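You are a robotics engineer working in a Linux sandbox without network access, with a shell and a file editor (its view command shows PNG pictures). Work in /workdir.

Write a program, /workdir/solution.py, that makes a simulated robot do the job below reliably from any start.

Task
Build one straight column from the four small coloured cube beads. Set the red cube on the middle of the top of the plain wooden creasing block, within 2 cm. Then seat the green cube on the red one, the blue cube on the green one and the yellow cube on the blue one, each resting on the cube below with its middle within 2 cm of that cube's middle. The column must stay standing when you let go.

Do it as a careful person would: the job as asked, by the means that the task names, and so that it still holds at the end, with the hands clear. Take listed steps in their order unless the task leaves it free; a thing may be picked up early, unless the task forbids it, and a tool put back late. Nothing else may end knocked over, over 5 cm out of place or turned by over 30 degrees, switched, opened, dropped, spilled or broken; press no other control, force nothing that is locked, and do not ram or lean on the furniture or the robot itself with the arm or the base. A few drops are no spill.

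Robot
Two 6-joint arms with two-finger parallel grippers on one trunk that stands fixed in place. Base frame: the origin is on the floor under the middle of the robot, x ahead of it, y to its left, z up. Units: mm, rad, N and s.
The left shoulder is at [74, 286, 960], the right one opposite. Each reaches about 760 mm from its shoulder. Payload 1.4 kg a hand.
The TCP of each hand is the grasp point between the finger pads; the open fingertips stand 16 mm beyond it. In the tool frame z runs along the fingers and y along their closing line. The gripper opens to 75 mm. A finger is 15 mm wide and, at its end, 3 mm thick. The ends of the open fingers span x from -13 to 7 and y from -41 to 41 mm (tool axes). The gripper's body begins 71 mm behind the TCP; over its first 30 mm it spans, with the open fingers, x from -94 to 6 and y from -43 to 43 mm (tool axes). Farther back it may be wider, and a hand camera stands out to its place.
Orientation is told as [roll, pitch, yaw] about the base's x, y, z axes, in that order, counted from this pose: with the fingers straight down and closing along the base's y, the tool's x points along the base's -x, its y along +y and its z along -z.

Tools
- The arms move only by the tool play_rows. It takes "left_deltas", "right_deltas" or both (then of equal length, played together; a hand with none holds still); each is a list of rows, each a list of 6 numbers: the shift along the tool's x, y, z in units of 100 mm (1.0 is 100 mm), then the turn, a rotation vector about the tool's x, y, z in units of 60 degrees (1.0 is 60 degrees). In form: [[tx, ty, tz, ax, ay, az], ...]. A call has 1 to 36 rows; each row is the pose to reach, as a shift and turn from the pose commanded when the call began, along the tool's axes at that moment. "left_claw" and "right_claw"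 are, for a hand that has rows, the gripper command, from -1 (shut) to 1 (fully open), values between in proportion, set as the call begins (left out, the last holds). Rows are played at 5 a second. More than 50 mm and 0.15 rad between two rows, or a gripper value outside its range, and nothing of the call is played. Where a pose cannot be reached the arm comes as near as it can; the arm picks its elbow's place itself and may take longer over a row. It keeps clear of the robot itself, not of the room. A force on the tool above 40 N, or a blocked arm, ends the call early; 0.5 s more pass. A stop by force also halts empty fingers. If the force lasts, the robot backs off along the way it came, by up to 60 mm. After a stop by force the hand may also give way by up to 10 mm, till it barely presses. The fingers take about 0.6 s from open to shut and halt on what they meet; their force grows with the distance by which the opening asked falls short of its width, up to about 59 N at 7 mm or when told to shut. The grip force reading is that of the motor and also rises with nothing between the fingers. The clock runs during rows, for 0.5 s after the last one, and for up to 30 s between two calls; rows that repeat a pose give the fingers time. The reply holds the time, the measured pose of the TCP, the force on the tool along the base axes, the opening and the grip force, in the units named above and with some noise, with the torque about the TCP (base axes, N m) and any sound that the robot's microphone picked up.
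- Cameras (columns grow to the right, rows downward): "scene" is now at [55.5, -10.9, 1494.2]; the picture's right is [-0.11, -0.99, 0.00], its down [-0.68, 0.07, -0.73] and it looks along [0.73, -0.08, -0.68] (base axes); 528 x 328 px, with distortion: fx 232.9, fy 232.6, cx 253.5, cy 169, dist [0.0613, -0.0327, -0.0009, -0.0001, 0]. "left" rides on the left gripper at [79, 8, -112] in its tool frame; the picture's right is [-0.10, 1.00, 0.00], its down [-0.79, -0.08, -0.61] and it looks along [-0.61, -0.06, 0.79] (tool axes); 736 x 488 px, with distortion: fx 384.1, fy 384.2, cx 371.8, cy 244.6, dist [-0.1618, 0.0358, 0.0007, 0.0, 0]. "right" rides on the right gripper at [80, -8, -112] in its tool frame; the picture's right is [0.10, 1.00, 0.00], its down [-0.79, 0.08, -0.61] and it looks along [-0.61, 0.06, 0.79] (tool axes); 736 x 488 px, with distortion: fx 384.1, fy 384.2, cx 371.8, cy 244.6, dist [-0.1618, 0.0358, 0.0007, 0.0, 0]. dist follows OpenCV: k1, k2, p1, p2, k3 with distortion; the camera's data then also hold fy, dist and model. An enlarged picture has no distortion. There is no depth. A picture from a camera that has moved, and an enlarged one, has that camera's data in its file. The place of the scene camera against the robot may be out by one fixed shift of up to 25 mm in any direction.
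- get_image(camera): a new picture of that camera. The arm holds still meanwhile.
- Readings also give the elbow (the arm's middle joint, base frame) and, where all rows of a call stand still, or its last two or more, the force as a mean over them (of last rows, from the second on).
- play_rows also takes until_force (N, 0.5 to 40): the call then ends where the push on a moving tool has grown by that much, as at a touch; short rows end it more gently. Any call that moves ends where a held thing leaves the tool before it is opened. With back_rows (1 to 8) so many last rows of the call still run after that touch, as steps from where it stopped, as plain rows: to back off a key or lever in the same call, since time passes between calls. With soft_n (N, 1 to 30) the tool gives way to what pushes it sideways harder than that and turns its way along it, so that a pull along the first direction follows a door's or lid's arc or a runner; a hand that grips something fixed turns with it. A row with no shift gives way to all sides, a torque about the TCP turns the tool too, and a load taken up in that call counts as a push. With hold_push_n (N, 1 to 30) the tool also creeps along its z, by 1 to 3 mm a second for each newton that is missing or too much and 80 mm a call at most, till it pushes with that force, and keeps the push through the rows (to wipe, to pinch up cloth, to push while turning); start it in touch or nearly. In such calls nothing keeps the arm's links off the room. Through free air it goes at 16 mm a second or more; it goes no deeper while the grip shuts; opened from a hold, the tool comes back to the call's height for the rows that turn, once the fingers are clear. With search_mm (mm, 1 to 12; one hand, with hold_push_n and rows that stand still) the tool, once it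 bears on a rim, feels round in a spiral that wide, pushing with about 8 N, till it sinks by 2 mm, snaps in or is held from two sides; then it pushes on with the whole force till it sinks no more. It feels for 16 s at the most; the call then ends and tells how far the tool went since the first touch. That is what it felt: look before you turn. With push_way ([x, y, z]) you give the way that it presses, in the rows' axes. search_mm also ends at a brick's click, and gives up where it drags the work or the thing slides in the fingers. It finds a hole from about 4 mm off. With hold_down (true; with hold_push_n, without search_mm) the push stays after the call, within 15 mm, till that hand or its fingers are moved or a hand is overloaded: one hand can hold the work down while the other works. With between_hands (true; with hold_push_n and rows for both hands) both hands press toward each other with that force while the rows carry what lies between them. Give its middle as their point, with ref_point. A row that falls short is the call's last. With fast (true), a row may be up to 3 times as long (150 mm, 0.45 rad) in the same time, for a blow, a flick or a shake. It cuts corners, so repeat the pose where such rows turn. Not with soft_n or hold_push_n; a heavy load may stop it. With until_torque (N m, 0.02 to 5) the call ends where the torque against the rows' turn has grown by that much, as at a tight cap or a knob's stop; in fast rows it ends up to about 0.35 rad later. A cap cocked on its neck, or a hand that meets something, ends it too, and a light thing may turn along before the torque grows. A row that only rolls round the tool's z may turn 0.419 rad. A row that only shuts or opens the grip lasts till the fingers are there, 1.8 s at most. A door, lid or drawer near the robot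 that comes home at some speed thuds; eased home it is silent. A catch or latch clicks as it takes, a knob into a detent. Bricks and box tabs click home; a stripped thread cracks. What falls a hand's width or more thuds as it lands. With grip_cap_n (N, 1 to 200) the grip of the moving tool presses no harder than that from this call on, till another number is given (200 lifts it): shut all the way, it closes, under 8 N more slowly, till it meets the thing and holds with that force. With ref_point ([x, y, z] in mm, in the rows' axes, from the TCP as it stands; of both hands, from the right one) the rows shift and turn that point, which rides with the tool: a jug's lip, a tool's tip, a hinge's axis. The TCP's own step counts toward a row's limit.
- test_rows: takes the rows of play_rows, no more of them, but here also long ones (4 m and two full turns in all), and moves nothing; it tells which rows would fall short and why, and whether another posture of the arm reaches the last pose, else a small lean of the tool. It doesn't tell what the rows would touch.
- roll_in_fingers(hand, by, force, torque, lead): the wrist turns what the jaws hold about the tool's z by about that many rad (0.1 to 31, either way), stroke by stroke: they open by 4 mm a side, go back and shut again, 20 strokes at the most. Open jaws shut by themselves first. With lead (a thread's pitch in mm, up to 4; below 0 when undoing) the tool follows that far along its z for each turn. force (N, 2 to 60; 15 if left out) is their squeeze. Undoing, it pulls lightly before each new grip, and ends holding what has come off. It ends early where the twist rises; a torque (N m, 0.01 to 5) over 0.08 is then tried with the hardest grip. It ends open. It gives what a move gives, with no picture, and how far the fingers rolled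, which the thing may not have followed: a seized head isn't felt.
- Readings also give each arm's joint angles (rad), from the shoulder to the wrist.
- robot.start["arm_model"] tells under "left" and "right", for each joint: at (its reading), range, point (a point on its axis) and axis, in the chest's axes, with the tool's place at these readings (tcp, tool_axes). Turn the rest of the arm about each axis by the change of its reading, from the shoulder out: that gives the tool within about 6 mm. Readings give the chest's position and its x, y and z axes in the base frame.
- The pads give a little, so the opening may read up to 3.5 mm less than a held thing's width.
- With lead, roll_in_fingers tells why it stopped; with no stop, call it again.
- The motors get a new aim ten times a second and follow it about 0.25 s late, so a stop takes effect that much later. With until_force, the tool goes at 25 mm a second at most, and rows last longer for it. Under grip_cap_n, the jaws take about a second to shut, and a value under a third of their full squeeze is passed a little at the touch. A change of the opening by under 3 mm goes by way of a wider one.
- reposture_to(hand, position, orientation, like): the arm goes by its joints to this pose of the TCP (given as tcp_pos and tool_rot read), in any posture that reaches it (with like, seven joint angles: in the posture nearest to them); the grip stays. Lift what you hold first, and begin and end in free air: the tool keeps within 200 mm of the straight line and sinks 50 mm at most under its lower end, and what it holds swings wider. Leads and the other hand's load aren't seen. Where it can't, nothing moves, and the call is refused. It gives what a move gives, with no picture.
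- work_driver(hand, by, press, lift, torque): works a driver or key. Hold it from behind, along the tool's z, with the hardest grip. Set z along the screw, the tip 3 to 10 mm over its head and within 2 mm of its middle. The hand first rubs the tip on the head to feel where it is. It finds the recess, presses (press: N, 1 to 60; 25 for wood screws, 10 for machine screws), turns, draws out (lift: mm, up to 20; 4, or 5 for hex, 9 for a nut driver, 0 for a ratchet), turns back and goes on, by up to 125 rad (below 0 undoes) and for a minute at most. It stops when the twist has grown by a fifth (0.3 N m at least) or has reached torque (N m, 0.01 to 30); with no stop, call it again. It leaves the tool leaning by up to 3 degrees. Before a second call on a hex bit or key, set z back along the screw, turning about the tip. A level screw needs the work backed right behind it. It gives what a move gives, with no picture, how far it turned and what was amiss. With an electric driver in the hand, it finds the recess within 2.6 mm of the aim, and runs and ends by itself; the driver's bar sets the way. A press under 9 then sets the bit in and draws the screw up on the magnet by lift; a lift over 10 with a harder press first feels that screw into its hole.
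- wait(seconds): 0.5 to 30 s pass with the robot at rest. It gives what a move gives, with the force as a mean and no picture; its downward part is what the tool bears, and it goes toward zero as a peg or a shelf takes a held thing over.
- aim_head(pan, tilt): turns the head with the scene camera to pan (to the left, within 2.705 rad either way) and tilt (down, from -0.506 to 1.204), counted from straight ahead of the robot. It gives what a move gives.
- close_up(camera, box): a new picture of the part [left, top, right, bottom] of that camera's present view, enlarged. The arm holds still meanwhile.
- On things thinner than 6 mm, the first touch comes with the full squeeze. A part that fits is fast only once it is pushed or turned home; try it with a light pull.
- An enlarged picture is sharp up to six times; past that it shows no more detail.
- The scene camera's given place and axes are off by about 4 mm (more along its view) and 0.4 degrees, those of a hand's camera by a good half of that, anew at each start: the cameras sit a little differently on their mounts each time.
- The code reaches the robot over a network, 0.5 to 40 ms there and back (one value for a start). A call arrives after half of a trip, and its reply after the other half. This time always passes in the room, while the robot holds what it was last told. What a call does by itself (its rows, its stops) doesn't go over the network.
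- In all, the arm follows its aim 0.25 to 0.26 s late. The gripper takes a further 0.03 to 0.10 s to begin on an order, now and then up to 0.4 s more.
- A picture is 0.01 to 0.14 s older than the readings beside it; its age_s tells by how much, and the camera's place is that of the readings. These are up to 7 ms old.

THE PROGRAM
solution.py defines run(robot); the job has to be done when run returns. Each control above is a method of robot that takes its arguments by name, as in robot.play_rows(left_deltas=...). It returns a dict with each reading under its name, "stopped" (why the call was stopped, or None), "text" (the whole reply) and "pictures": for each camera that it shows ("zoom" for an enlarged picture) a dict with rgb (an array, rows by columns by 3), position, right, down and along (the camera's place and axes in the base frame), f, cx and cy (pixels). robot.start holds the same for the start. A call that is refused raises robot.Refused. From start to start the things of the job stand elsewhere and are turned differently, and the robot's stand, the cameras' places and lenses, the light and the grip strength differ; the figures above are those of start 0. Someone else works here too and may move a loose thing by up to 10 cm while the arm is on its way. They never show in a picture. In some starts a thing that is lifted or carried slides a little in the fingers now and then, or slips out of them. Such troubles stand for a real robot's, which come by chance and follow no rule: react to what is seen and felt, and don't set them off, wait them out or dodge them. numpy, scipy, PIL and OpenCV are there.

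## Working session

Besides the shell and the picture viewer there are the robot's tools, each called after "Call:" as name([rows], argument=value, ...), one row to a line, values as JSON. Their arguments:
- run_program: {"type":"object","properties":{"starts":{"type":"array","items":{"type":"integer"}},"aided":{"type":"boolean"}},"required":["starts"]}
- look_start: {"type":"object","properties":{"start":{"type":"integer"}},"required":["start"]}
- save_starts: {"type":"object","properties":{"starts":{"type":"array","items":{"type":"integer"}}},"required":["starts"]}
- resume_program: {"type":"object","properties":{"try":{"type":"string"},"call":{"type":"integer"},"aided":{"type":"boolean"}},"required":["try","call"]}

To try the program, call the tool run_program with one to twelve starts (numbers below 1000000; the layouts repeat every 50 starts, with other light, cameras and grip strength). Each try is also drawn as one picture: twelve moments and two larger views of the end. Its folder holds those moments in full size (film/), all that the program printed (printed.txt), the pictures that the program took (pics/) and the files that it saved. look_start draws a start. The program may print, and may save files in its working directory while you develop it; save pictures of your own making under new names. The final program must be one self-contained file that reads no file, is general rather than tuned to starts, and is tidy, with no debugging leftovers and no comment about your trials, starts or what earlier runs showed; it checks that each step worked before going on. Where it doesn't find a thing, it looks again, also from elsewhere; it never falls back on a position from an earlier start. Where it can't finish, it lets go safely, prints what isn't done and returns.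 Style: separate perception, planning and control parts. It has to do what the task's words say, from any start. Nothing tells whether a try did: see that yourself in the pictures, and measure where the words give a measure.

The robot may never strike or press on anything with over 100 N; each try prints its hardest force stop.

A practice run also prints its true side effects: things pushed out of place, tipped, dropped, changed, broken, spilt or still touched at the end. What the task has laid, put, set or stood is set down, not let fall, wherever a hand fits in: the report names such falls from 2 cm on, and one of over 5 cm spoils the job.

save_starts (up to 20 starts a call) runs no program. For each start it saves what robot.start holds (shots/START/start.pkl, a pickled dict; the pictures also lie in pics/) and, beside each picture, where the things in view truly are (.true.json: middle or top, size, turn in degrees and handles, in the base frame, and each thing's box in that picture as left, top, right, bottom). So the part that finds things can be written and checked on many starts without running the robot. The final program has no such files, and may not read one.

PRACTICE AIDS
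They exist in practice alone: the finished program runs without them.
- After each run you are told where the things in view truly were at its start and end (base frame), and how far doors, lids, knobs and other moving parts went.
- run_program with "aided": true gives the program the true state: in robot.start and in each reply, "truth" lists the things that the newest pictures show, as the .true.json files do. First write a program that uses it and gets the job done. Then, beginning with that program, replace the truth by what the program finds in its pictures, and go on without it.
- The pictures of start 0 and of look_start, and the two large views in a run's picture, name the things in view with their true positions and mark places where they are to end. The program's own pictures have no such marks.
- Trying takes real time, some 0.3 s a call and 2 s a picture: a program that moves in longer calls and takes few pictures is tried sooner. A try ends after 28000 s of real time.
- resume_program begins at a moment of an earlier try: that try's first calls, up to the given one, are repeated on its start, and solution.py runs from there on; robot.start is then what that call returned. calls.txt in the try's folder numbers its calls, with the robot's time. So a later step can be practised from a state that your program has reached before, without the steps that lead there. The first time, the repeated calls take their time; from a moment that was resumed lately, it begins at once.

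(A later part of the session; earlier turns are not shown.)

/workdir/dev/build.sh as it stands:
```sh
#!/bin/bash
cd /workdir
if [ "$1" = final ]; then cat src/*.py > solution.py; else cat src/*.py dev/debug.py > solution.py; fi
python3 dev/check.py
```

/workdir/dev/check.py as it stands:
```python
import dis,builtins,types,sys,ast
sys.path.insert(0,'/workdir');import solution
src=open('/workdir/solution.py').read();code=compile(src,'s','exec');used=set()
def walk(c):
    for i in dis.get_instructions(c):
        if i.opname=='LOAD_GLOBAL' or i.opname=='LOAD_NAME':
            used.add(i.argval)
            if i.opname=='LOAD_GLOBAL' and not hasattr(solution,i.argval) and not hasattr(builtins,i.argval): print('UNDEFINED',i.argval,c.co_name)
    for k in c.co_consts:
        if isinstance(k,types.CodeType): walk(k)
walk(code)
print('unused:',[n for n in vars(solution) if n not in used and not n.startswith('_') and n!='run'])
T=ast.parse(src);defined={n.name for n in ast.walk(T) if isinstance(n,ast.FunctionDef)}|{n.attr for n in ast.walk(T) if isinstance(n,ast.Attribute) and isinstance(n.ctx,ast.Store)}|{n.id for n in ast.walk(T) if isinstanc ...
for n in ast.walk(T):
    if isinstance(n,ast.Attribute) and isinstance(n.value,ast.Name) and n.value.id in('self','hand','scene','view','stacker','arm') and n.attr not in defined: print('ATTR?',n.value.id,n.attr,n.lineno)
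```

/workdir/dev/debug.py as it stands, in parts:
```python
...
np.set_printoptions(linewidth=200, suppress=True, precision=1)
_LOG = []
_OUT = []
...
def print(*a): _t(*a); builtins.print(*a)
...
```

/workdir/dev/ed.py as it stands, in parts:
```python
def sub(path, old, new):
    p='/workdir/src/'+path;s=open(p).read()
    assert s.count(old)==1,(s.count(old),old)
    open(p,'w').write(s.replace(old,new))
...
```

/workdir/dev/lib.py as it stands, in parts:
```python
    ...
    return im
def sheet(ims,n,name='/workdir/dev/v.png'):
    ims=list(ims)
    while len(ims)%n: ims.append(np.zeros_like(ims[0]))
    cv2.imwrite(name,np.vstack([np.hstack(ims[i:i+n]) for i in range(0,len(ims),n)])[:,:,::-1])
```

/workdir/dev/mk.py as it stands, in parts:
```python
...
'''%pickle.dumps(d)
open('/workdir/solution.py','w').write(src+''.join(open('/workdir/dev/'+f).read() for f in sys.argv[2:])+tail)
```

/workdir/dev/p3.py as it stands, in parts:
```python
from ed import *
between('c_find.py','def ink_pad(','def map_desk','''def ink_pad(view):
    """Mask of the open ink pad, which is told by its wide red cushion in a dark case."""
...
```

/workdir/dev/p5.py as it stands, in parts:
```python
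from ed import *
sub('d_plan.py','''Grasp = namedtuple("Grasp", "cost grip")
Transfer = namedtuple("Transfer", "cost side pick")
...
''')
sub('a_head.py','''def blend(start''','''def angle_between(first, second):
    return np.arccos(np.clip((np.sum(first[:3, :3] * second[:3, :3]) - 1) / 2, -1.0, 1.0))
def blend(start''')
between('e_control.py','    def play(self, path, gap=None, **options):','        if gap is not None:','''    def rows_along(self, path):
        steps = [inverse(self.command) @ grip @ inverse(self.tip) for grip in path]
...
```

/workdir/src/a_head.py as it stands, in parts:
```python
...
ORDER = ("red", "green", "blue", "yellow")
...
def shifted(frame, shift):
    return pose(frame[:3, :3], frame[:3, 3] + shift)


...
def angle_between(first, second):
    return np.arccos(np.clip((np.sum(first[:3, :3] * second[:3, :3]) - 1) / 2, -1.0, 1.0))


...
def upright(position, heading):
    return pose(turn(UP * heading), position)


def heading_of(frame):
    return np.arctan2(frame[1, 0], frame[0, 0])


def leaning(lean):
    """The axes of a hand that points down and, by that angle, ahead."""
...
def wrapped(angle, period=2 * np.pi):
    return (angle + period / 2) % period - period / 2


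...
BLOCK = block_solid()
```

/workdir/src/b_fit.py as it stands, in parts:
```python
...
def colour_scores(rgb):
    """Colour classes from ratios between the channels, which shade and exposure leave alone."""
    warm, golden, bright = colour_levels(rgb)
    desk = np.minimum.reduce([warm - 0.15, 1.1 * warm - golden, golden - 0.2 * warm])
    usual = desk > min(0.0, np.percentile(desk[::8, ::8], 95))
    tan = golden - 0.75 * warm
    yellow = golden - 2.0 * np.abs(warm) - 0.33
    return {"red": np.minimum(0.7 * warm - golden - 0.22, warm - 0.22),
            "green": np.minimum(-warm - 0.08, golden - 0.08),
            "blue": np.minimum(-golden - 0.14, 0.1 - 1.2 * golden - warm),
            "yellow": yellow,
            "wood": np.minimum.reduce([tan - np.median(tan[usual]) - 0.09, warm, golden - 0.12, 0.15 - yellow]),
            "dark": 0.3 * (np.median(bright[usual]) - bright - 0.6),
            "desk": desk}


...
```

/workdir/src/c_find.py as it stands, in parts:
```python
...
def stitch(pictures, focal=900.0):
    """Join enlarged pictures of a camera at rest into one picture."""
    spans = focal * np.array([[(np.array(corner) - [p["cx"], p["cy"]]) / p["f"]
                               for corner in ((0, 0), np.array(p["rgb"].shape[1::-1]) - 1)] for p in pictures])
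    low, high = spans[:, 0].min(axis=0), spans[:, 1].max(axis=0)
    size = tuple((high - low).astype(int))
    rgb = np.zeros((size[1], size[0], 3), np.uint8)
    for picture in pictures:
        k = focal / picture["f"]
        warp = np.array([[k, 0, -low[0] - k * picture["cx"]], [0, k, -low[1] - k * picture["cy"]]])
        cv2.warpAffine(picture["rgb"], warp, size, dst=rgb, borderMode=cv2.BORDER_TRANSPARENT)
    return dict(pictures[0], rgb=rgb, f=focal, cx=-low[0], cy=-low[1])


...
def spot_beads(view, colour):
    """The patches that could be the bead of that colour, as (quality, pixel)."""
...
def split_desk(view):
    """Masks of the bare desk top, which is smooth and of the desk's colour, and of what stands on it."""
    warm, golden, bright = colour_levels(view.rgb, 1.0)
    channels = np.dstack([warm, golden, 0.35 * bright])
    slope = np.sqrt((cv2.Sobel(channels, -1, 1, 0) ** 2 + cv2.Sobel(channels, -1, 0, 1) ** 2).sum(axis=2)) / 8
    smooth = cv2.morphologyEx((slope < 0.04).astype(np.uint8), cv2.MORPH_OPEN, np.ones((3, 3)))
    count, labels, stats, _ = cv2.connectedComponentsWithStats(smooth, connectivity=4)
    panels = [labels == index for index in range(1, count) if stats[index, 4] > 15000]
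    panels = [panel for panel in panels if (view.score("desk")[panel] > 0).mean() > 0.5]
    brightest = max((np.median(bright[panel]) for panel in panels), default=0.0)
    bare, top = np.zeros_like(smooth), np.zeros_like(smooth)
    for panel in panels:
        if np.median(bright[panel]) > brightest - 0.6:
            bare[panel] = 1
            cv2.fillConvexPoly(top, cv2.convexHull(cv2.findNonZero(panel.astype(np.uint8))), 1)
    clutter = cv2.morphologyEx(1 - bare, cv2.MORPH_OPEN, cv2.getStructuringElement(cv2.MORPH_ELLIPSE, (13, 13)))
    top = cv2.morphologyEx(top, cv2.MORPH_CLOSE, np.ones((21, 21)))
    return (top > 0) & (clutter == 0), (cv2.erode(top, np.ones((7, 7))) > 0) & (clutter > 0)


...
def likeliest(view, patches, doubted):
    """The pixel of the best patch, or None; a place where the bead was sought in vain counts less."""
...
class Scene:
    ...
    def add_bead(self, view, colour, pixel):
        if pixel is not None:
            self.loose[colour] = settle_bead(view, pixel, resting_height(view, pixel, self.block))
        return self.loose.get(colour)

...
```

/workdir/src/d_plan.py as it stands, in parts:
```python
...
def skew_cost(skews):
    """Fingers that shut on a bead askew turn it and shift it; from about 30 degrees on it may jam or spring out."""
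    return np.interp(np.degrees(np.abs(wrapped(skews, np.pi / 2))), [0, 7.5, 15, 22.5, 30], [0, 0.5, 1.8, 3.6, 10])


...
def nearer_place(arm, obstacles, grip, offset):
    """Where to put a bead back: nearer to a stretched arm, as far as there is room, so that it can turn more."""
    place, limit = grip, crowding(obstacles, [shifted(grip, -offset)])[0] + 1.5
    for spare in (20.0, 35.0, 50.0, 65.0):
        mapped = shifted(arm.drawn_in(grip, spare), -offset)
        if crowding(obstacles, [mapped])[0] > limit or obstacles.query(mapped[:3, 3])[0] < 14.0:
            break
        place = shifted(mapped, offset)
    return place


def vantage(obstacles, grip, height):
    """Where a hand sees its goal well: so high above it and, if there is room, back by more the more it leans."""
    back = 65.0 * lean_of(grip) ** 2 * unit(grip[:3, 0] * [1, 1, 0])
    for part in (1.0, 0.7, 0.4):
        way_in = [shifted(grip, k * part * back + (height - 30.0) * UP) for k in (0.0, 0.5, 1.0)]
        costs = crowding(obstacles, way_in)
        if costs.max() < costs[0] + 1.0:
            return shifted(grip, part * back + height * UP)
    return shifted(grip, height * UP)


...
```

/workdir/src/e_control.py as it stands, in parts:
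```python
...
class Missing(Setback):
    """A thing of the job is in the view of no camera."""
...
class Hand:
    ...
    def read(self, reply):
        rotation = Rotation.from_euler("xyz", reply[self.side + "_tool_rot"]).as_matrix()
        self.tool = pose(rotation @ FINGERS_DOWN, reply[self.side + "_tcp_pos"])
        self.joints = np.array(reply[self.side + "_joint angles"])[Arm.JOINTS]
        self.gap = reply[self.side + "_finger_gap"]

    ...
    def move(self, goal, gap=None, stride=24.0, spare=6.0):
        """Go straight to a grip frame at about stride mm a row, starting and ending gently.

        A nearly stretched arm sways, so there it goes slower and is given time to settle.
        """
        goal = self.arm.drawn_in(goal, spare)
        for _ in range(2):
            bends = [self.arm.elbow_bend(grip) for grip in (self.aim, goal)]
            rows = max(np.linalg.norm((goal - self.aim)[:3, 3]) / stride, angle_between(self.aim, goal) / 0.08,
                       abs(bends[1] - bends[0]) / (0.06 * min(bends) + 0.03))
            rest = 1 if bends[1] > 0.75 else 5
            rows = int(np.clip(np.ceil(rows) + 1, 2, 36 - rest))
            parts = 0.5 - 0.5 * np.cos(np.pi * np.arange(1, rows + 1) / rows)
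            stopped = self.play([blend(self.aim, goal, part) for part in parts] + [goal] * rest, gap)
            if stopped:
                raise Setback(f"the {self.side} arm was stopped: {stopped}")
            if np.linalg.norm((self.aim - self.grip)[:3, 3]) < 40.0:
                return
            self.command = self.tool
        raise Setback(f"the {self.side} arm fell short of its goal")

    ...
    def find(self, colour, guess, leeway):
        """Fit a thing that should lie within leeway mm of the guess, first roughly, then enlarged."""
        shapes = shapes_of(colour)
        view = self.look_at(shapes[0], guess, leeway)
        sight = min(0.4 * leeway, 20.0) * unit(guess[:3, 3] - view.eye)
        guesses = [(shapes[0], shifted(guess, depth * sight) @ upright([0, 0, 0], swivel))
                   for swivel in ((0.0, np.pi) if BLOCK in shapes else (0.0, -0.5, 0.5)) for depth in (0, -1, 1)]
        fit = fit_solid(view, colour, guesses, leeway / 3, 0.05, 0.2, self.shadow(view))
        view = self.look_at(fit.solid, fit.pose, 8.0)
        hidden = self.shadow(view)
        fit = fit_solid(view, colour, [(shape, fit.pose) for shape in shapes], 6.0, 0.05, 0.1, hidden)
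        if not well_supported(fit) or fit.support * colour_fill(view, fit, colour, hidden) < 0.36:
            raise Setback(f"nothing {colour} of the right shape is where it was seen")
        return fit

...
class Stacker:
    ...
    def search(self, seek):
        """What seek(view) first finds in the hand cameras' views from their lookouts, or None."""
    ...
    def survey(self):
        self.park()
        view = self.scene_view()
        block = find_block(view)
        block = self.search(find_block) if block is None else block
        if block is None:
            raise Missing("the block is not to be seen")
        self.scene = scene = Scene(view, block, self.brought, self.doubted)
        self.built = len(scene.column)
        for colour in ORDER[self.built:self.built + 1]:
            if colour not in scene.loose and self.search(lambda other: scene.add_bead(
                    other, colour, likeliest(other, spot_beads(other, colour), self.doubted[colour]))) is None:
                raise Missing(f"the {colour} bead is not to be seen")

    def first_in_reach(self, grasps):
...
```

```bash
cd /workdir/dev; cat > /tmp/tidy.py <<'EOF'
import sys; sys.path.insert(0,'/workdir/dev')
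from ed import *
sub('a_head.py','''def heading_of(frame):
    return np.arctan2(frame[1, 0], frame[0, 0])


''','')
p='/workdir/src/a_head.py'; s=open(p).read().rstrip('\n')+'\n'; open(p,'w').write(s)
sub('b_fit.py','''    yellow = golden - 2.0 * np.abs(warm) - 0.33
''','''    yellow = golden - 2.0 * np.abs(warm) - 0.33
    wood = np.minimum.reduce([tan - np.median(tan[usual]) - 0.09, warm, golden - 0.12, 0.15 - yellow])
''')
sub('b_fit.py','''            "wood": np.minimum.reduce([tan - np.median(tan[usual]) - 0.09, warm, golden - 0.12, 0.15 - yellow]),
''','''            "wood": wood,
''')
sub('c_find.py','''    spans = focal * np.array([[(np.array(corner) - [p["cx"], p["cy"]]) / p["f"]
                               for corner in ((0, 0), np.array(p["rgb"].shape[1::-1]) - 1)] for p in pictures])
''','''    spans = focal * np.array([[(np.array(corner) - [p["cx"], p["cy"]]) / p["f"]
                               for corner in ((0, 0), np.array(p["rgb"].shape[1::-1]) - 1)]
                              for p in pictures])
''')
sub('c_find.py','''    clutter = cv2.morphologyEx(1 - bare, cv2.MORPH_OPEN, cv2.getStructuringElement(cv2.MORPH_ELLIPSE, (13, 13)))
''','''    disc = cv2.getStructuringElement(cv2.MORPH_ELLIPSE, (13, 13))
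    clutter = cv2.morphologyEx(1 - bare, cv2.MORPH_OPEN, disc)
''')
sub('d_plan.py','''    """Fingers that shut on a bead askew turn it and shift it; from about 30 degrees on it may jam or spring out."""
    return np.interp(np.degrees(np.abs(wrapped(skews, np.pi / 2))), [0, 7.5, 15, 22.5, 30], [0, 0.5, 1.8, 3.6, 10])
''','''    """Fingers that shut askew turn and shift a bead; from about 30 degrees on it may jam or spring out."""
    degrees = np.degrees(np.abs(wrapped(skews, np.pi / 2)))
    return np.interp(degrees, [0, 7.5, 15, 22.5, 30], [0, 0.5, 1.8, 3.6, 10])
''')
sub('d_plan.py','''    """Where to put a bead back: nearer to a stretched arm, as far as there is room, so that it can turn more."""
''','''    """Where to put a bead back: nearer to a stretched arm, as far as there is room, to let it turn more."""
''')
sub('d_plan.py','''    """Where a hand sees its goal well: so high above it and, if there is room, back by more the more it leans."""
''','''    """Where a hand sees its goal well: so high above it and, given room, the farther back as it leans."""
''')
sub('e_control.py','''            rows = max(np.linalg.norm((goal - self.aim)[:3, 3]) / stride, angle_between(self.aim, goal) / 0.08,
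                       abs(''','''            rows = max(np.linalg.norm((goal - self.aim)[:3, 3]) / stride,
                       angle_between(self.aim, goal) / 0.08,
                       abs(''')
sub('e_control.py','''        guesses = [(shapes[0], shifted(guess, depth * sight) @ upright([0, 0, 0], swivel))
                   for swivel in ((0.0, np.pi) if BLOCK in shapes else (0.0, -0.5, 0.5)) for depth in (0, -1, 1)]
''','''        swivels = (0.0, np.pi) if BLOCK in shapes else (0.0, -0.5, 0.5)
        guesses = [(shapes[0], shifted(guess, depth * sight) @ upright([0, 0, 0], swivel))
                   for swivel in swivels for depth in (0, -1, 1)]
''')
sub('e_control.py','''        for colour in ORDER[self.built:self.built + 1]:
            if colour not in scene.loose and self.search(lambda other: scene.add_bead(
                    other, colour, likeliest(other, spot_beads(other, colour), self.doubted[colour]))) is None:
                raise Missing(f"the {colour} bead is not to be seen")
''','''        if self.built < len(ORDER) and ORDER[self.built] not in scene.loose:
            self.search_for_bead(ORDER[self.built])

    def search_for_bead(self, colour):
        def seek(view):
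            pixel = likeliest(view, spot_beads(view, colour), self.doubted[colour])
            return self.scene.add_bead(view, colour, pixel)

        if self.search(seek) is None:
            raise Missing(f"the {colour} bead is not to be seen")
''')
EOF
python3 /tmp/tidy.py; cd /workdir
grep -q "def heading_of" dev/debug.py || sed -i 's/^_LOG = \[\]/def heading_of(frame): return np.arctan2(frame[1, 0], frame[0, 0])\n_LOG = []/' dev/debug.py
grep -q "def heading_of" dev/lib.py || echo 'def heading_of(frame): return np.arctan2(frame[1, 0], frame[0, 0])' >> dev/lib.py
dev/build.sh final; awk 'length>110 {print FILENAME": "FNR": "length}' solution.py; python3 - <<'EOF'
import re
s=open('/workdir/solution.py').read()
for m in re.finditer(r'\n{4,}',s): print('blank run at line',s[:m.start()].count('\n')+1,len(m.group()))
for m in re.finditer(r'[^\n]\n{1,2}(def|class) ',s): print('tight',s[:m.start()].count('\n')+1)
for m in re.finditer(r'[ \t]+\n',s): print('trailing',s[:m.start()].count('\n')+1)
for m in re.finditer(r'# ====',s): print(repr(s[m.start()-25:m.start()+5]))
print(repr(s[-60:]), s.count('\n'))
EOF
grep -n -i -E "open\(|pickle|truth|debug|trial|earlier|start [0-9]" solution.py
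```

```text
unused: []
tight 32
tight 162
tight 648
tight 848
'array([0.0, 0.0, 1.0])\n\n\n# ==='
'\nBLOCK = block_solid()\n\n\n# ==='
'id, frame in bodies]))\n\n\n# ==='
'reak\n    return height\n\n\n# ==='
'e:\n        print("Not done: the last check of the column.")\n' 1351
```

```bash
cd /workdir; dev/build.sh; ls runs | sed 's/.*start//' | sort -n | uniq | tr '\n' ' '
```

```text
unused: ['time']
0 4 7 9 12 14 15 21 22 23 25 29 30 33 36 39 51 52 53 54 55 56 58 59 60 61 62 63 64 65 70 71 72 73 76 79 80 83 86 88 100 104 114 121 122 133 172 
```

Call:
run_program(starts=[66,67,68,69,74,77,78,81,82,84,85,87])

```text
start 66: the program ran to its end; ended at 313 s after 334 calls; force stops 0; side effects: none; picture: runs/033_start66/film.png
truly, at the start (base frame, mm): bead middle [368.0, -19.0, 746.0], turned 69.0 degrees; creasing block middle [431.0, -189.0, 752.0], turned -61.0 degrees; bead middle [427.0, -45.0, 746.0], turned -94.0 degrees; bead middle [292.0, -166.0, 746.0], turned 178.0 degrees; bead middle [375.0, -234.0, 746.0], turned -24.0 degrees; folded note middle [371.0, 580.0, 744.0]; colored pencil middle [629.0, 423.0, 827.0], turned -91.0 degrees; pencil middle [629.0, 439.0, 827.0], turned -89.0 degrees; colored pencil middle [629.0, 431.0, 826.0], turned -90.0 degrees; pencil pot middle [611.0, 431.0, 788.0], turned -90.0 degrees; eraser middle [613.0, 387.0, 749.0], turned -34.0 degrees; tape roll middle [629.0, 340.0, 783.0], turned -20.0 degrees; pen cap middle [596.0, 309.0, 745.0], turned -158.0 degrees; tape dispenser middle [632.0, 338.0, 768.0], turned -20.0 degrees; sticker tin lid middle [695.0, -272.0, 868.0], turned -80.0 degrees; rubber stamp middle [470.0, -22.0, 777.0], turned -82.0 degrees
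truly, at the end (base frame, mm): bead middle [435.0, -188.0, 770.0], turned 29.0 degrees; creasing block middle [431.0, -189.0, 752.0], turned -61.0 degrees; bead middle [434.0, -187.0, 782.0], turned -61.0 degrees; bead middle [434.0, -188.0, 794.0], turned -150.0 degrees; bead middle [435.0, -188.0, 806.0], turned 29.0 degrees; folded note middle [371.0, 580.0, 744.0]; colored pencil middle [629.0, 423.0, 827.0], turned -91.0 degrees; pencil middle [629.0, 439.0, 827.0], turned -89.0 degrees; colored pencil middle [629.0, 431.0, 826.0], turned -90.0 degrees; pencil pot middle [611.0, 431.0, 788.0], turned -90.0 degrees; tape spool middle [633.0, 339.0, 784.0], turned -20.0 degrees; tape roll middle [629.0, 340.0, 783.0], turned -20.0 degrees; eraser middle [613.0, 387.0, 749.0], turned -34.0 degrees; pen cap middle [596.0, 309.0, 745.0], turned -158.0 degrees; tape dispenser middle [632.0, 338.0, 768.0], turned -20.0 degrees; sticker tin lid middle [695.0, -272.0, 868.0], turned -80.0 degrees
truly, parts that move: ink pad lid turns from 0 (shut) to 178 (open) degrees: 178 at the start, 178 to 178 on the way, 178 at the end; top desk pedestal drawer slides from 0 (shut) to 325 (open) mm: 0 at the start, 0 to 0 on the way, 0 at the end; middle desk pedestal drawer slides from 0 (shut) to 325 (open) mm: 0 at the start, 0 to 0 on the way, 0 at the end
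The column of four beads stands on the block.

start 67: the program ran to its end; ended at 284 s after 272 calls; force stops 0; side effects: none; picture: runs/033_start67/film.png
truly, at the start (base frame, mm): bead middle [377.0, 174.0, 746.0], turned -154.0 degrees; creasing block middle [386.0, 133.0, 752.0], turned -2.0 degrees; bead middle [581.0, 173.0, 746.0], turned -48.0 degrees; bead middle [351.0, 50.0, 746.0], turned 10.0 degrees; bead middle [453.0, 13.0, 746.0], turned 93.0 degrees; rubber stamp middle [520.0, 329.0, 777.0], turned -82.0 degrees; pen cap middle [646.0, 359.0, 745.0], turned -158.0 degrees; ink pad middle [654.0, 140.0, 746.0], turned -90.0 degrees; black pen middle [668.0, 304.0, 745.0], turned -158.0 degrees; tape spool middle [683.0, 389.0, 784.0], turned -20.0 degrees; tape roll middle [679.0, 390.0, 783.0], turned -20.0 degrees; paste tub middle [720.0, 20.0, 755.0], turned -90.0 degrees; folded note middle [421.0, 630.0, 744.0]; top desk pedestal drawer middle [478.0, 50.0, 522.0], slid to 0.0 (shut 0.0, open 325.0); tape dispenser middle [682.0, 389.0, 768.0], turned -20.0 degrees; eraser middle [663.0, 437.0, 749.0], turned -34.0 degrees
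truly, at the end (base frame, mm): bead middle [385.0, 138.0, 770.0], turned -99.0 degrees; creasing block middle [386.0, 133.0, 752.0], turned -2.0 degrees; bead middle [385.0, 137.0, 782.0], turned -17.0 degrees; bead middle [386.0, 137.0, 794.0], turned 73.0 degrees; bead middle [386.0, 138.0, 806.0], turned 74.0 degrees; rubber stamp middle [520.0, 329.0, 777.0], turned -82.0 degrees; folded note middle [421.0, 630.0, 744.0]; colored pencil middle [679.0, 473.0, 827.0], turned -91.0 degrees; colored pencil middle [679.0, 481.0, 826.0], turned -90.0 degrees; pencil middle [679.0, 490.0, 827.0], turned -89.0 degrees; pencil pot middle [661.0, 481.0, 788.0], turned -90.0 degrees; pen cap middle [646.0, 359.0, 745.0], turned -158.0 degrees; tape spool middle [683.0, 389.0, 784.0], turned -20.0 degrees; tape roll middle [679.0, 390.0, 783.0], turned -20.0 degrees; eraser middle [663.0, 437.0, 749.0], turned -34.0 degrees; tape dispenser middle [682.0, 389.0, 768.0], turned -20.0 degrees
truly, parts that move: top desk pedestal drawer slides from 0 (shut) to 325 (open) mm: 0 at the start, 0 to 0 on the way, 0 at the end; ink pad lid turns from 0 (shut) to 178 (open) degrees: 178 at the start, 178 to 178 on the way, 178 at the end; middle desk pedestal drawer slides from 0 (shut) to 325 (open) mm: 0 at the start, 0 to 0 on the way, 0 at the end
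The column of four beads stands on the block.

start 68: the program ran to its end; ended at 277 s after 260 calls; force stops 0; side effects: none; picture: runs/033_start68/film.png
truly, at the start (base frame, mm): bead middle [379.0, 174.0, 746.0], turned -81.0 degrees; creasing block middle [476.0, 72.0, 752.0], turned -129.0 degrees; bead middle [575.0, 129.0, 746.0], turned 31.0 degrees; bead middle [560.0, -9.0, 746.0], turned -10.0 degrees; bead middle [586.0, 84.0, 746.0], turned -50.0 degrees; rubber stamp middle [570.0, 240.0, 777.0], turned -82.0 degrees; folded note middle [471.0, 530.0, 744.0]; ink pad middle [704.0, 40.0, 746.0], turned -90.0 degrees; top desk pedestal drawer middle [528.0, -50.0, 522.0], slid to 0.0 (shut 0.0, open 325.0)
truly, at the end (base frame, mm): bead middle [479.0, 70.0, 770.0], turned -127.0 degrees; creasing block middle [476.0, 72.0, 752.0], turned -129.0 degrees; bead middle [479.0, 69.0, 782.0], turned -37.0 degrees; bead middle [479.0, 70.0, 794.0], turned -37.0 degrees; bead middle [480.0, 70.0, 806.0], turned -37.0 degrees; folded note middle [471.0, 530.0, 744.0]; rubber stamp middle [570.0, 240.0, 777.0], turned -82.0 degrees; pencil middle [729.0, 390.0, 827.0], turned -89.0 degrees; colored pencil middle [729.0, 373.0, 827.0], turned -91.0 degrees; colored pencil middle [729.0, 381.0, 826.0], turned -90.0 degrees; pencil pot middle [711.0, 381.0, 788.0], turned -90.0 degrees
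truly, parts that move: top desk pedestal drawer slides from 0 (shut) to 325 (open) mm: 0 at the start, 0 to 0 on the way, 0 at the end; ink pad lid turns from 0 (shut) to 178 (open) degrees: 178 at the start, 178 to 178 on the way, 178 at the end
The column of four beads stands on the block.

start 69: the program ran to its end; ended at 282 s after 283 calls; force stops 0; side effects: none; picture: runs/033_start69/film.png
truly, at the start (base frame, mm): bead middle [392.0, -79.0, 746.0], turned -169.0 degrees; creasing block middle [458.0, -206.0, 752.0], turned -110.0 degrees; bead middle [464.0, -16.0, 746.0], turned 163.0 degrees; bead middle [383.0, -214.0, 746.0], turned -140.0 degrees; rubber stamp middle [520.0, -17.0, 777.0], turned -82.0 degrees
truly, at the end (base frame, mm): bead middle [460.0, -208.0, 770.0], turned 167.0 degrees; creasing block middle [458.0, -206.0, 752.0], turned -110.0 degrees; bead middle [460.0, -207.0, 782.0], turned 153.0 degrees; bead middle [461.0, -208.0, 794.0], turned 160.0 degrees; bead middle [460.0, -208.0, 806.0], turned -13.0 degrees; folded note middle [421.0, 630.0, 744.0]; colored pencil middle [679.0, 473.0, 827.0], turned -91.0 degrees; colored pencil middle [679.0, 481.0, 826.0], turned -90.0 degrees; pencil middle [679.0, 489.0, 827.0], turned -89.0 degrees; pencil pot middle [661.0, 481.0, 788.0], turned -90.0 degrees; pen cap middle [646.0, 359.0, 745.0], turned -158.0 degrees; tape spool middle [683.0, 389.0, 784.0], turned -20.0 degrees; tape roll middle [679.0, 390.0, 783.0], turned -20.0 degrees; eraser middle [663.0, 437.0, 749.0], turned -34.0 degrees; tape dispenser middle [682.0, 388.0, 768.0], turned -20.0 degrees; black pen middle [668.0, 304.0, 745.0], turned -158.0 degrees
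truly, parts that move: top desk pedestal drawer slides from 0 (shut) to 325 (open) mm: 0 at the start, 0 to 0 on the way, 0 at the end; ink pad lid turns from 0 (shut) to 178 (open) degrees: 178 at the start, 178 to 178 on the way, 178 at the end
The column of four beads stands on the block.

start 74: the program ran to its end; ended at 337 s after 359 calls; force stops 0; side effects: none; picture: runs/033_start74/film.png
truly, at the start (base frame, mm): bead middle [357.0, 105.0, 746.0], turned -140.0 degrees; creasing block middle [472.0, 47.0, 752.0], turned 55.0 degrees; bead middle [575.0, 90.0, 746.0], turned 94.0 degrees; bead middle [449.0, -169.0, 746.0], turned -129.0 degrees; bead middle [429.0, -107.0, 746.0], turned 132.0 degrees; rubber stamp middle [520.0, 181.0, 777.0], turned -82.0 degrees; ink pad middle [654.0, 40.0, 746.0], turned -90.0 degrees; paste tub middle [720.0, -80.0, 755.0], turned -90.0 degrees; sticker tin lid middle [745.0, -322.0, 868.0], turned -80.0 degrees; paste tub lid middle [742.0, -165.0, 743.0], turned -90.0 degrees; top desk pedestal drawer middle [478.0, -50.0, 522.0], slid to 0.0 (shut 0.0, open 325.0); sticker tin middle [745.0, -322.0, 800.0], turned -80.0 degrees; pen cap middle [646.0, 259.0, 745.0], turned -158.0 degrees
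truly, at the end (base frame, mm): bead middle [470.0, 48.0, 770.0], turned -125.0 degrees; creasing block middle [472.0, 47.0, 752.0], turned 55.0 degrees; bead middle [471.0, 47.0, 782.0], turned 55.0 degrees; bead middle [471.0, 46.0, 794.0], turned -125.0 degrees; bead middle [470.0, 47.0, 806.0], turned 144.0 degrees; folded note middle [421.0, 530.0, 744.0]; rubber stamp middle [520.0, 181.0, 777.0], turned -82.0 degrees; pencil middle [679.0, 389.0, 827.0], turned -89.0 degrees; colored pencil middle [679.0, 373.0, 827.0], turned -91.0 degrees; colored pencil middle [679.0, 381.0, 826.0], turned -90.0 degrees; pencil pot middle [661.0, 381.0, 788.0], turned -90.0 degrees; eraser middle [663.0, 337.0, 749.0], turned -34.0 degrees; tape spool middle [683.0, 289.0, 784.0], turned -20.0 degrees; tape roll middle [679.0, 290.0, 783.0], turned -20.0 degrees; pen cap middle [646.0, 259.0, 745.0], turned -158.0 degrees; sticker tin lid middle [745.0, -322.0, 868.0], turned -80.0 degrees
truly, parts that move: top desk pedestal drawer slides from 0 (shut) to 325 (open) mm: 0 at the start, 0 to 0 on the way, 0 at the end; ink pad lid turns from 0 (shut) to 178 (open) degrees: 178 at the start, 178 to 178 on the way, 178 at the end
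The column of four beads stands on the block.

start 77: the program ran to its end; ended at 290 s after 277 calls; force stops 0; side effects: none; picture: runs/033_start77/film.png
truly, at the start (base frame, mm): bead middle [308.0, 15.0, 746.0], turned -58.0 degrees; creasing block middle [379.0, -214.0, 752.0], turned 98.0 degrees; bead middle [518.0, -22.0, 746.0], turned 3.0 degrees; bead middle [283.0, -142.0, 746.0], turned -123.0 degrees; bead middle [472.0, -108.0, 746.0], turned -154.0 degrees; rubber stamp middle [470.0, 46.0, 777.0], turned -82.0 degrees; sticker tin lid middle [695.0, -222.0, 868.0], turned -80.0 degrees; ink pad middle [604.0, 140.0, 746.0], turned -90.0 degrees; sticker tin middle [695.0, -222.0, 800.0], turned -80.0 degrees
truly, at the end (base frame, mm): bead middle [377.0, -214.0, 770.0], turned -82.0 degrees; creasing block middle [379.0, -214.0, 752.0], turned 98.0 degrees; bead middle [377.0, -215.0, 782.0], turned 8.0 degrees; bead middle [377.0, -215.0, 794.0], turned -171.0 degrees; bead middle [377.0, -214.0, 806.0], turned -170.0 degrees; colored pencil middle [629.0, 473.0, 827.0], turned -91.0 degrees; folded note middle [371.0, 630.0, 744.0]; colored pencil middle [629.0, 481.0, 826.0], turned -90.0 degrees; pencil middle [629.0, 489.0, 827.0], turned -89.0 degrees; pencil pot middle [611.0, 481.0, 788.0], turned -90.0 degrees; tape spool middle [633.0, 389.0, 784.0], turned -20.0 degrees; tape roll middle [629.0, 390.0, 783.0], turned -20.0 degrees; pen cap middle [596.0, 359.0, 745.0], turned -158.0 degrees; eraser middle [613.0, 437.0, 749.0], turned -34.0 degrees; tape dispenser middle [632.0, 388.0, 768.0], turned -20.0 degrees; black pen middle [618.0, 304.0, 745.0], turned -158.0 degrees
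truly, parts that move: top desk pedestal drawer slides from 0 (shut) to 325 (open) mm: 0 at the start, 0 to 0 on the way, 0 at the end; ink pad lid turns from 0 (shut) to 178 (open) degrees: 178 at the start, 178 to 178 on the way, 178 at the end
The column of four beads stands on the block.

start 78: the program ran to its end; ended at 304 s after 301 calls; force stops 0; side effects: none; picture: runs/033_start78/film.png
truly, at the start (base frame, mm): bead middle [407.0, 237.0, 746.0], turned 25.0 degrees; creasing block middle [461.0, 36.0, 752.0], turned -147.0 degrees; bead middle [510.0, 115.0, 746.0], turned -111.0 degrees; bead middle [391.0, -38.0, 746.0], turned -151.0 degrees; bead middle [460.0, -29.0, 746.0], turned -84.0 degrees; rubber stamp middle [570.0, 156.0, 777.0], turned -82.0 degrees
truly, at the end (base frame, mm): bead middle [464.0, 32.0, 770.0], turned -48.0 degrees; creasing block middle [461.0, 36.0, 752.0], turned -147.0 degrees; bead middle [463.0, 33.0, 782.0], turned -138.0 degrees; bead middle [464.0, 31.0, 794.0], turned -137.0 degrees; bead middle [464.0, 31.0, 806.0], turned -48.0 degrees; folded note middle [471.0, 580.0, 744.0]; rubber stamp middle [570.0, 156.0, 777.0], turned -82.0 degrees; colored pencil middle [729.0, 423.0, 827.0], turned -91.0 degrees; pencil middle [729.0, 439.0, 827.0], turned -89.0 degrees; colored pencil middle [729.0, 431.0, 826.0], turned -90.0 degrees; pencil pot middle [711.0, 431.0, 788.0], turned -90.0 degrees
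truly, parts that move: top desk pedestal drawer slides from 0 (shut) to 325 (open) mm: 0 at the start, 0 to 0 on the way, 0 at the end; ink pad lid turns from 0 (shut) to 178 (open) degrees: 178 at the start, 178 to 178 on the way, 178 at the end; middle desk pedestal drawer slides from 0 (shut) to 325 (open) mm: 0 at the start, 0 to 0 on the way, 0 at the end
The column of four beads stands on the block.

start 81: the program ran to its end; ended at 288 s after 273 calls; force stops 0; side effects: none; picture: runs/033_start81/film.png
truly, at the start (base frame, mm): bead middle [364.0, 218.0, 746.0], turned 12.0 degrees; creasing block middle [412.0, 146.0, 752.0], turned -162.0 degrees; bead middle [592.0, 227.0, 746.0], turned -151.0 degrees; bead middle [490.0, -102.0, 746.0], turned -9.0 degrees; bead middle [555.0, 181.0, 746.0], turned -132.0 degrees; rubber stamp middle [520.0, 246.0, 777.0], turned -82.0 degrees; folded note middle [421.0, 580.0, 744.0]; pen cap middle [646.0, 309.0, 745.0], turned -158.0 degrees
truly, at the end (base frame, mm): bead middle [415.0, 143.0, 770.0], turned 11.0 degrees; creasing block middle [412.0, 146.0, 752.0], turned -162.0 degrees; bead middle [414.0, 143.0, 782.0], turned -87.0 degrees; bead middle [415.0, 144.0, 794.0], turned 85.0 degrees; bead middle [415.0, 144.0, 806.0], turned 168.0 degrees; folded note middle [421.0, 580.0, 744.0]; rubber stamp middle [520.0, 246.0, 777.0], turned -82.0 degrees; colored pencil middle [679.0, 423.0, 827.0], turned -91.0 degrees; colored pencil middle [679.0, 431.0, 826.0], turned -90.0 degrees; pencil middle [679.0, 439.0, 827.0], turned -89.0 degrees; pencil pot middle [661.0, 431.0, 788.0], turned -90.0 degrees; pen cap middle [646.0, 309.0, 745.0], turned -158.0 degrees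; eraser middle [663.0, 387.0, 749.0], turned -34.0 degrees; tape spool middle [683.0, 339.0, 784.0], turned -20.0 degrees; tape roll middle [679.0, 340.0, 783.0], turned -20.0 degrees; tape dispenser middle [682.0, 338.0, 768.0], turned -20.0 degrees
truly, parts that move: top desk pedestal drawer slides from 0 (shut) to 325 (open) mm: 0 at the start, 0 to 0 on the way, 0 at the end; ink pad lid turns from 0 (shut) to 178 (open) degrees: 178 at the start, 178 to 178 on the way, 178 at the end
The column of four beads stands on the block.

start 82: the program ran to its end; ended at 271 s after 306 calls; force stops 0; side effects: none; picture: runs/033_start82/film.png
truly, at the start (base frame, mm): bead middle [278.0, -259.0, 746.0], turned 163.0 degrees; creasing block middle [317.0, -130.0, 752.0], turned 170.0 degrees; bead middle [534.0, -333.0, 746.0], turned 66.0 degrees; bead middle [294.0, -296.0, 746.0], turned 103.0 degrees; bead middle [442.0, -288.0, 746.0], turned 86.0 degrees; rubber stamp middle [470.0, -102.0, 777.0], turned -82.0 degrees; ink pad middle [604.0, 40.0, 746.0], turned -90.0 degrees; top desk pedestal drawer middle [428.0, -50.0, 522.0], slid to 0.0 (shut 0.0, open 325.0); paste tub middle [670.0, -80.0, 755.0], turned -90.0 degrees; ink pad lid middle [679.0, 40.0, 743.0], turned to 178.0 degrees (shut 0.0, open 178.0)
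truly, at the end (base frame, mm): bead middle [316.0, -134.0, 770.0], turned 87.0 degrees; creasing block middle [317.0, -130.0, 752.0], turned 170.0 degrees; bead middle [317.0, -133.0, 782.0], turned 94.0 degrees; bead middle [316.0, -134.0, 794.0], turned -169.0 degrees; bead middle [317.0, -133.0, 806.0], turned 109.0 degrees; folded note middle [371.0, 530.0, 744.0]; pencil middle [629.0, 390.0, 827.0], turned -89.0 degrees; colored pencil middle [629.0, 373.0, 827.0], turned -91.0 degrees; colored pencil middle [629.0, 381.0, 826.0], turned -90.0 degrees; pencil pot middle [611.0, 381.0, 788.0], turned -90.0 degrees; eraser middle [613.0, 337.0, 749.0], turned -34.0 degrees; tape spool middle [633.0, 289.0, 784.0], turned -20.0 degrees; tape roll middle [629.0, 290.0, 783.0], turned -20.0 degrees; sticker tin lid middle [695.0, -322.0, 868.0], turned -80.0 degrees; pen cap middle [596.0, 259.0, 745.0], turned -158.0 degrees; rubber stamp middle [470.0, -102.0, 777.0], turned -82.0 degrees
truly, parts that move: top desk pedestal drawer slides from 0 (shut) to 325 (open) mm: 0 at the start, 0 to 0 on the way, 0 at the end; ink pad lid turns from 0 (shut) to 178 (open) degrees: 178 at the start, 178 to 178 on the way, 178 at the end
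The column of four beads stands on the block.

start 84: the program ran to its end; ended at 288 s after 241 calls; force stops 0; side effects: none; picture: runs/033_start84/film.png
truly, at the start (base frame, mm): bead middle [393.0, 150.0, 746.0], turned -130.0 degrees; creasing block middle [530.0, 33.0, 752.0], turned 155.0 degrees; bead middle [532.0, -127.0, 746.0], turned 139.0 degrees; bead middle [409.0, -169.0, 746.0], turned -44.0 degrees; bead middle [414.0, -111.0, 746.0], turned 133.0 degrees; rubber stamp middle [520.0, 110.0, 777.0], turned -82.0 degrees; ink pad middle [654.0, 140.0, 746.0], turned -90.0 degrees; black pen middle [668.0, 304.0, 745.0], turned -158.0 degrees; pen cap middle [646.0, 359.0, 745.0], turned -158.0 degrees; ink pad lid middle [729.0, 140.0, 743.0], turned to 178.0 degrees (shut 0.0, open 178.0); paste tub middle [720.0, 20.0, 755.0], turned -90.0 degrees; tape roll middle [679.0, 390.0, 783.0], turned -20.0 degrees; top desk pedestal drawer middle [478.0, 50.0, 522.0], slid to 0.0 (shut 0.0, open 325.0); tape dispenser middle [682.0, 388.0, 768.0], turned -20.0 degrees; used-up tape core middle [755.0, 230.0, 749.0], turned -90.0 degrees; eraser middle [663.0, 437.0, 749.0], turned -34.0 degrees
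truly, at the end (base frame, mm): bead middle [530.0, 28.0, 770.0], turned -122.0 degrees; creasing block middle [530.0, 33.0, 752.0], turned 155.0 degrees; bead middle [530.0, 28.0, 782.0], turned 140.0 degrees; bead middle [409.0, -169.0, 746.0], turned -44.0 degrees; bead middle [414.0, -111.0, 746.0], turned 133.0 degrees; folded note middle [421.0, 630.0, 744.0]; colored pencil middle [679.0, 473.0, 827.0], turned -91.0 degrees; colored pencil middle [679.0, 481.0, 826.0], turned -90.0 degrees; pencil middle [679.0, 489.0, 827.0], turned -89.0 degrees; pencil pot middle [661.0, 481.0, 788.0], turned -90.0 degrees; pen cap middle [646.0, 359.0, 745.0], turned -158.0 degrees; tape spool middle [683.0, 389.0, 784.0], turned -20.0 degrees; tape roll middle [679.0, 390.0, 783.0], turned -20.0 degrees; eraser middle [663.0, 437.0, 749.0], turned -34.0 degrees; rubber stamp middle [520.0, 110.0, 777.0], turned -82.0 degrees; tape dispenser middle [682.0, 388.0, 768.0], turned -20.0 degrees
truly, parts that move: ink pad lid turns from 0 (shut) to 178 (open) degrees: 178 at the start, 178 to 178 on the way, 178 at the end; top desk pedestal drawer slides from 0 (shut) to 325 (open) mm: 0 at the start, 0 to 0 on the way, 0 at the end
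Setback: the red bead is not to be seen.
Setback: the red bead is not to be seen.
Setback: the red bead is not to be seen.
Not done: the column lacks red, green, blue, yellow

start 85: the program ran to its end; ended at 291 s after 286 calls; force stops 1, the hardest at 40 N; side effects: none; picture: runs/033_start85/film.png
truly, at the start (base frame, mm): bead middle [446.0, 232.0, 746.0], turned -128.0 degrees; creasing block middle [466.0, 48.0, 752.0], turned 151.0 degrees; bead middle [448.0, 154.0, 746.0], turned -42.0 degrees; bead middle [393.0, 190.0, 746.0], turned -107.0 degrees; bead middle [596.0, -24.0, 746.0], turned -58.0 degrees; rubber stamp middle [520.0, 292.0, 777.0], turned -82.0 degrees; black pen middle [668.0, 254.0, 745.0], turned -158.0 degrees; tape spool middle [683.0, 339.0, 784.0], turned -20.0 degrees; tape roll middle [679.0, 340.0, 783.0], turned -20.0 degrees; ink pad middle [654.0, 90.0, 746.0], turned -90.0 degrees; colored pencil middle [679.0, 423.0, 827.0], turned -91.0 degrees; tape dispenser middle [682.0, 338.0, 768.0], turned -20.0 degrees; colored pencil middle [679.0, 431.0, 826.0], turned -90.0 degrees; eraser middle [663.0, 387.0, 749.0], turned -34.0 degrees; pencil pot middle [661.0, 431.0, 788.0], turned -90.0 degrees; pencil middle [679.0, 439.0, 827.0], turned -89.0 degrees
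truly, at the end (base frame, mm): bead middle [463.0, 44.0, 770.0], turned 152.0 degrees; creasing block middle [466.0, 48.0, 752.0], turned 151.0 degrees; bead middle [463.0, 43.0, 782.0], turned -28.0 degrees; bead middle [464.0, 43.0, 794.0], turned -119.0 degrees; bead middle [464.0, 43.0, 806.0], turned -37.0 degrees; rubber stamp middle [520.0, 292.0, 777.0], turned -82.0 degrees; folded note middle [421.0, 580.0, 744.0]; colored pencil middle [679.0, 423.0, 827.0], turned -91.0 degrees; pencil middle [679.0, 439.0, 827.0], turned -89.0 degrees; colored pencil middle [679.0, 431.0, 826.0], turned -90.0 degrees; pencil pot middle [661.0, 431.0, 788.0], turned -90.0 degrees; eraser middle [663.0, 387.0, 749.0], turned -34.0 degrees; tape spool middle [683.0, 339.0, 784.0], turned -20.0 degrees; tape roll middle [679.0, 340.0, 783.0], turned -20.0 degrees; pen cap middle [646.0, 309.0, 745.0], turned -158.0 degrees; tape dispenser middle [682.0, 338.0, 768.0], turned -20.0 degrees
truly, parts that move: ink pad lid turns from 0 (shut) to 178 (open) degrees: 178 at the start, 178 to 178 on the way, 178 at the end; top desk pedestal drawer slides from 0 (shut) to 325 (open) mm: 0 at the start, 0 to 0 on the way, 0 at the end
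The column of four beads stands on the block.

start 87: the program ran to its end; ended at 294 s after 278 calls; force stops 0; side effects: none; picture: runs/033_start87/film.png
truly, at the start (base frame, mm): bead middle [457.0, 87.0, 746.0], turned -43.0 degrees; creasing block middle [499.0, -1.0, 752.0], turned 24.0 degrees; bead middle [374.0, 39.0, 746.0], turned 164.0 degrees; bead middle [438.0, -159.0, 746.0], turned 121.0 degrees; bead middle [581.0, -84.0, 746.0], turned -21.0 degrees; rubber stamp middle [487.0, 170.0, 777.0], turned -82.0 degrees; ink pad middle [654.0, 140.0, 746.0], turned -90.0 degrees; black pen middle [668.0, 304.0, 745.0], turned -158.0 degrees; pen cap middle [646.0, 359.0, 745.0], turned -158.0 degrees; ink pad lid middle [729.0, 140.0, 743.0], turned to 178.0 degrees (shut 0.0, open 178.0); paste tub middle [720.0, 20.0, 755.0], turned -90.0 degrees; top desk pedestal drawer middle [478.0, 50.0, 522.0], slid to 0.0 (shut 0.0, open 325.0); tape roll middle [679.0, 390.0, 783.0], turned -20.0 degrees; used-up tape core middle [755.0, 230.0, 749.0], turned -90.0 degrees; tape dispenser middle [682.0, 388.0, 768.0], turned -20.0 degrees
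truly, at the end (base frame, mm): bead middle [499.0, 3.0, 770.0], turned -67.0 degrees; creasing block middle [499.0, -1.0, 752.0], turned 24.0 degrees; bead middle [498.0, 3.0, 782.0], turned 121.0 degrees; bead middle [498.0, 2.0, 794.0], turned 122.0 degrees; bead middle [497.0, 2.0, 806.0], turned -58.0 degrees; folded note middle [421.0, 630.0, 744.0]; rubber stamp middle [487.0, 170.0, 777.0], turned -82.0 degrees; colored pencil middle [679.0, 473.0, 827.0], turned -91.0 degrees; colored pencil middle [679.0, 481.0, 826.0], turned -90.0 degrees; pencil middle [679.0, 489.0, 827.0], turned -89.0 degrees; pencil pot middle [661.0, 481.0, 788.0], turned -90.0 degrees; pen cap middle [646.0, 359.0, 745.0], turned -158.0 degrees; tape spool middle [683.0, 389.0, 784.0], turned -20.0 degrees; tape roll middle [679.0, 390.0, 783.0], turned -20.0 degrees; eraser middle [663.0, 437.0, 749.0], turned -34.0 degrees; tape dispenser middle [682.0, 388.0, 768.0], turned -20.0 degrees
truly, parts that move: ink pad lid turns from 0 (shut) to 178 (open) degrees: 178 at the start, 178 to 178 on the way, 178 at the end; top desk pedestal drawer slides from 0 (shut) to 325 (open) mm: 0 at the start, 0 to 0 on the way, 0 at the end
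The column of four beads stands on the block.
```

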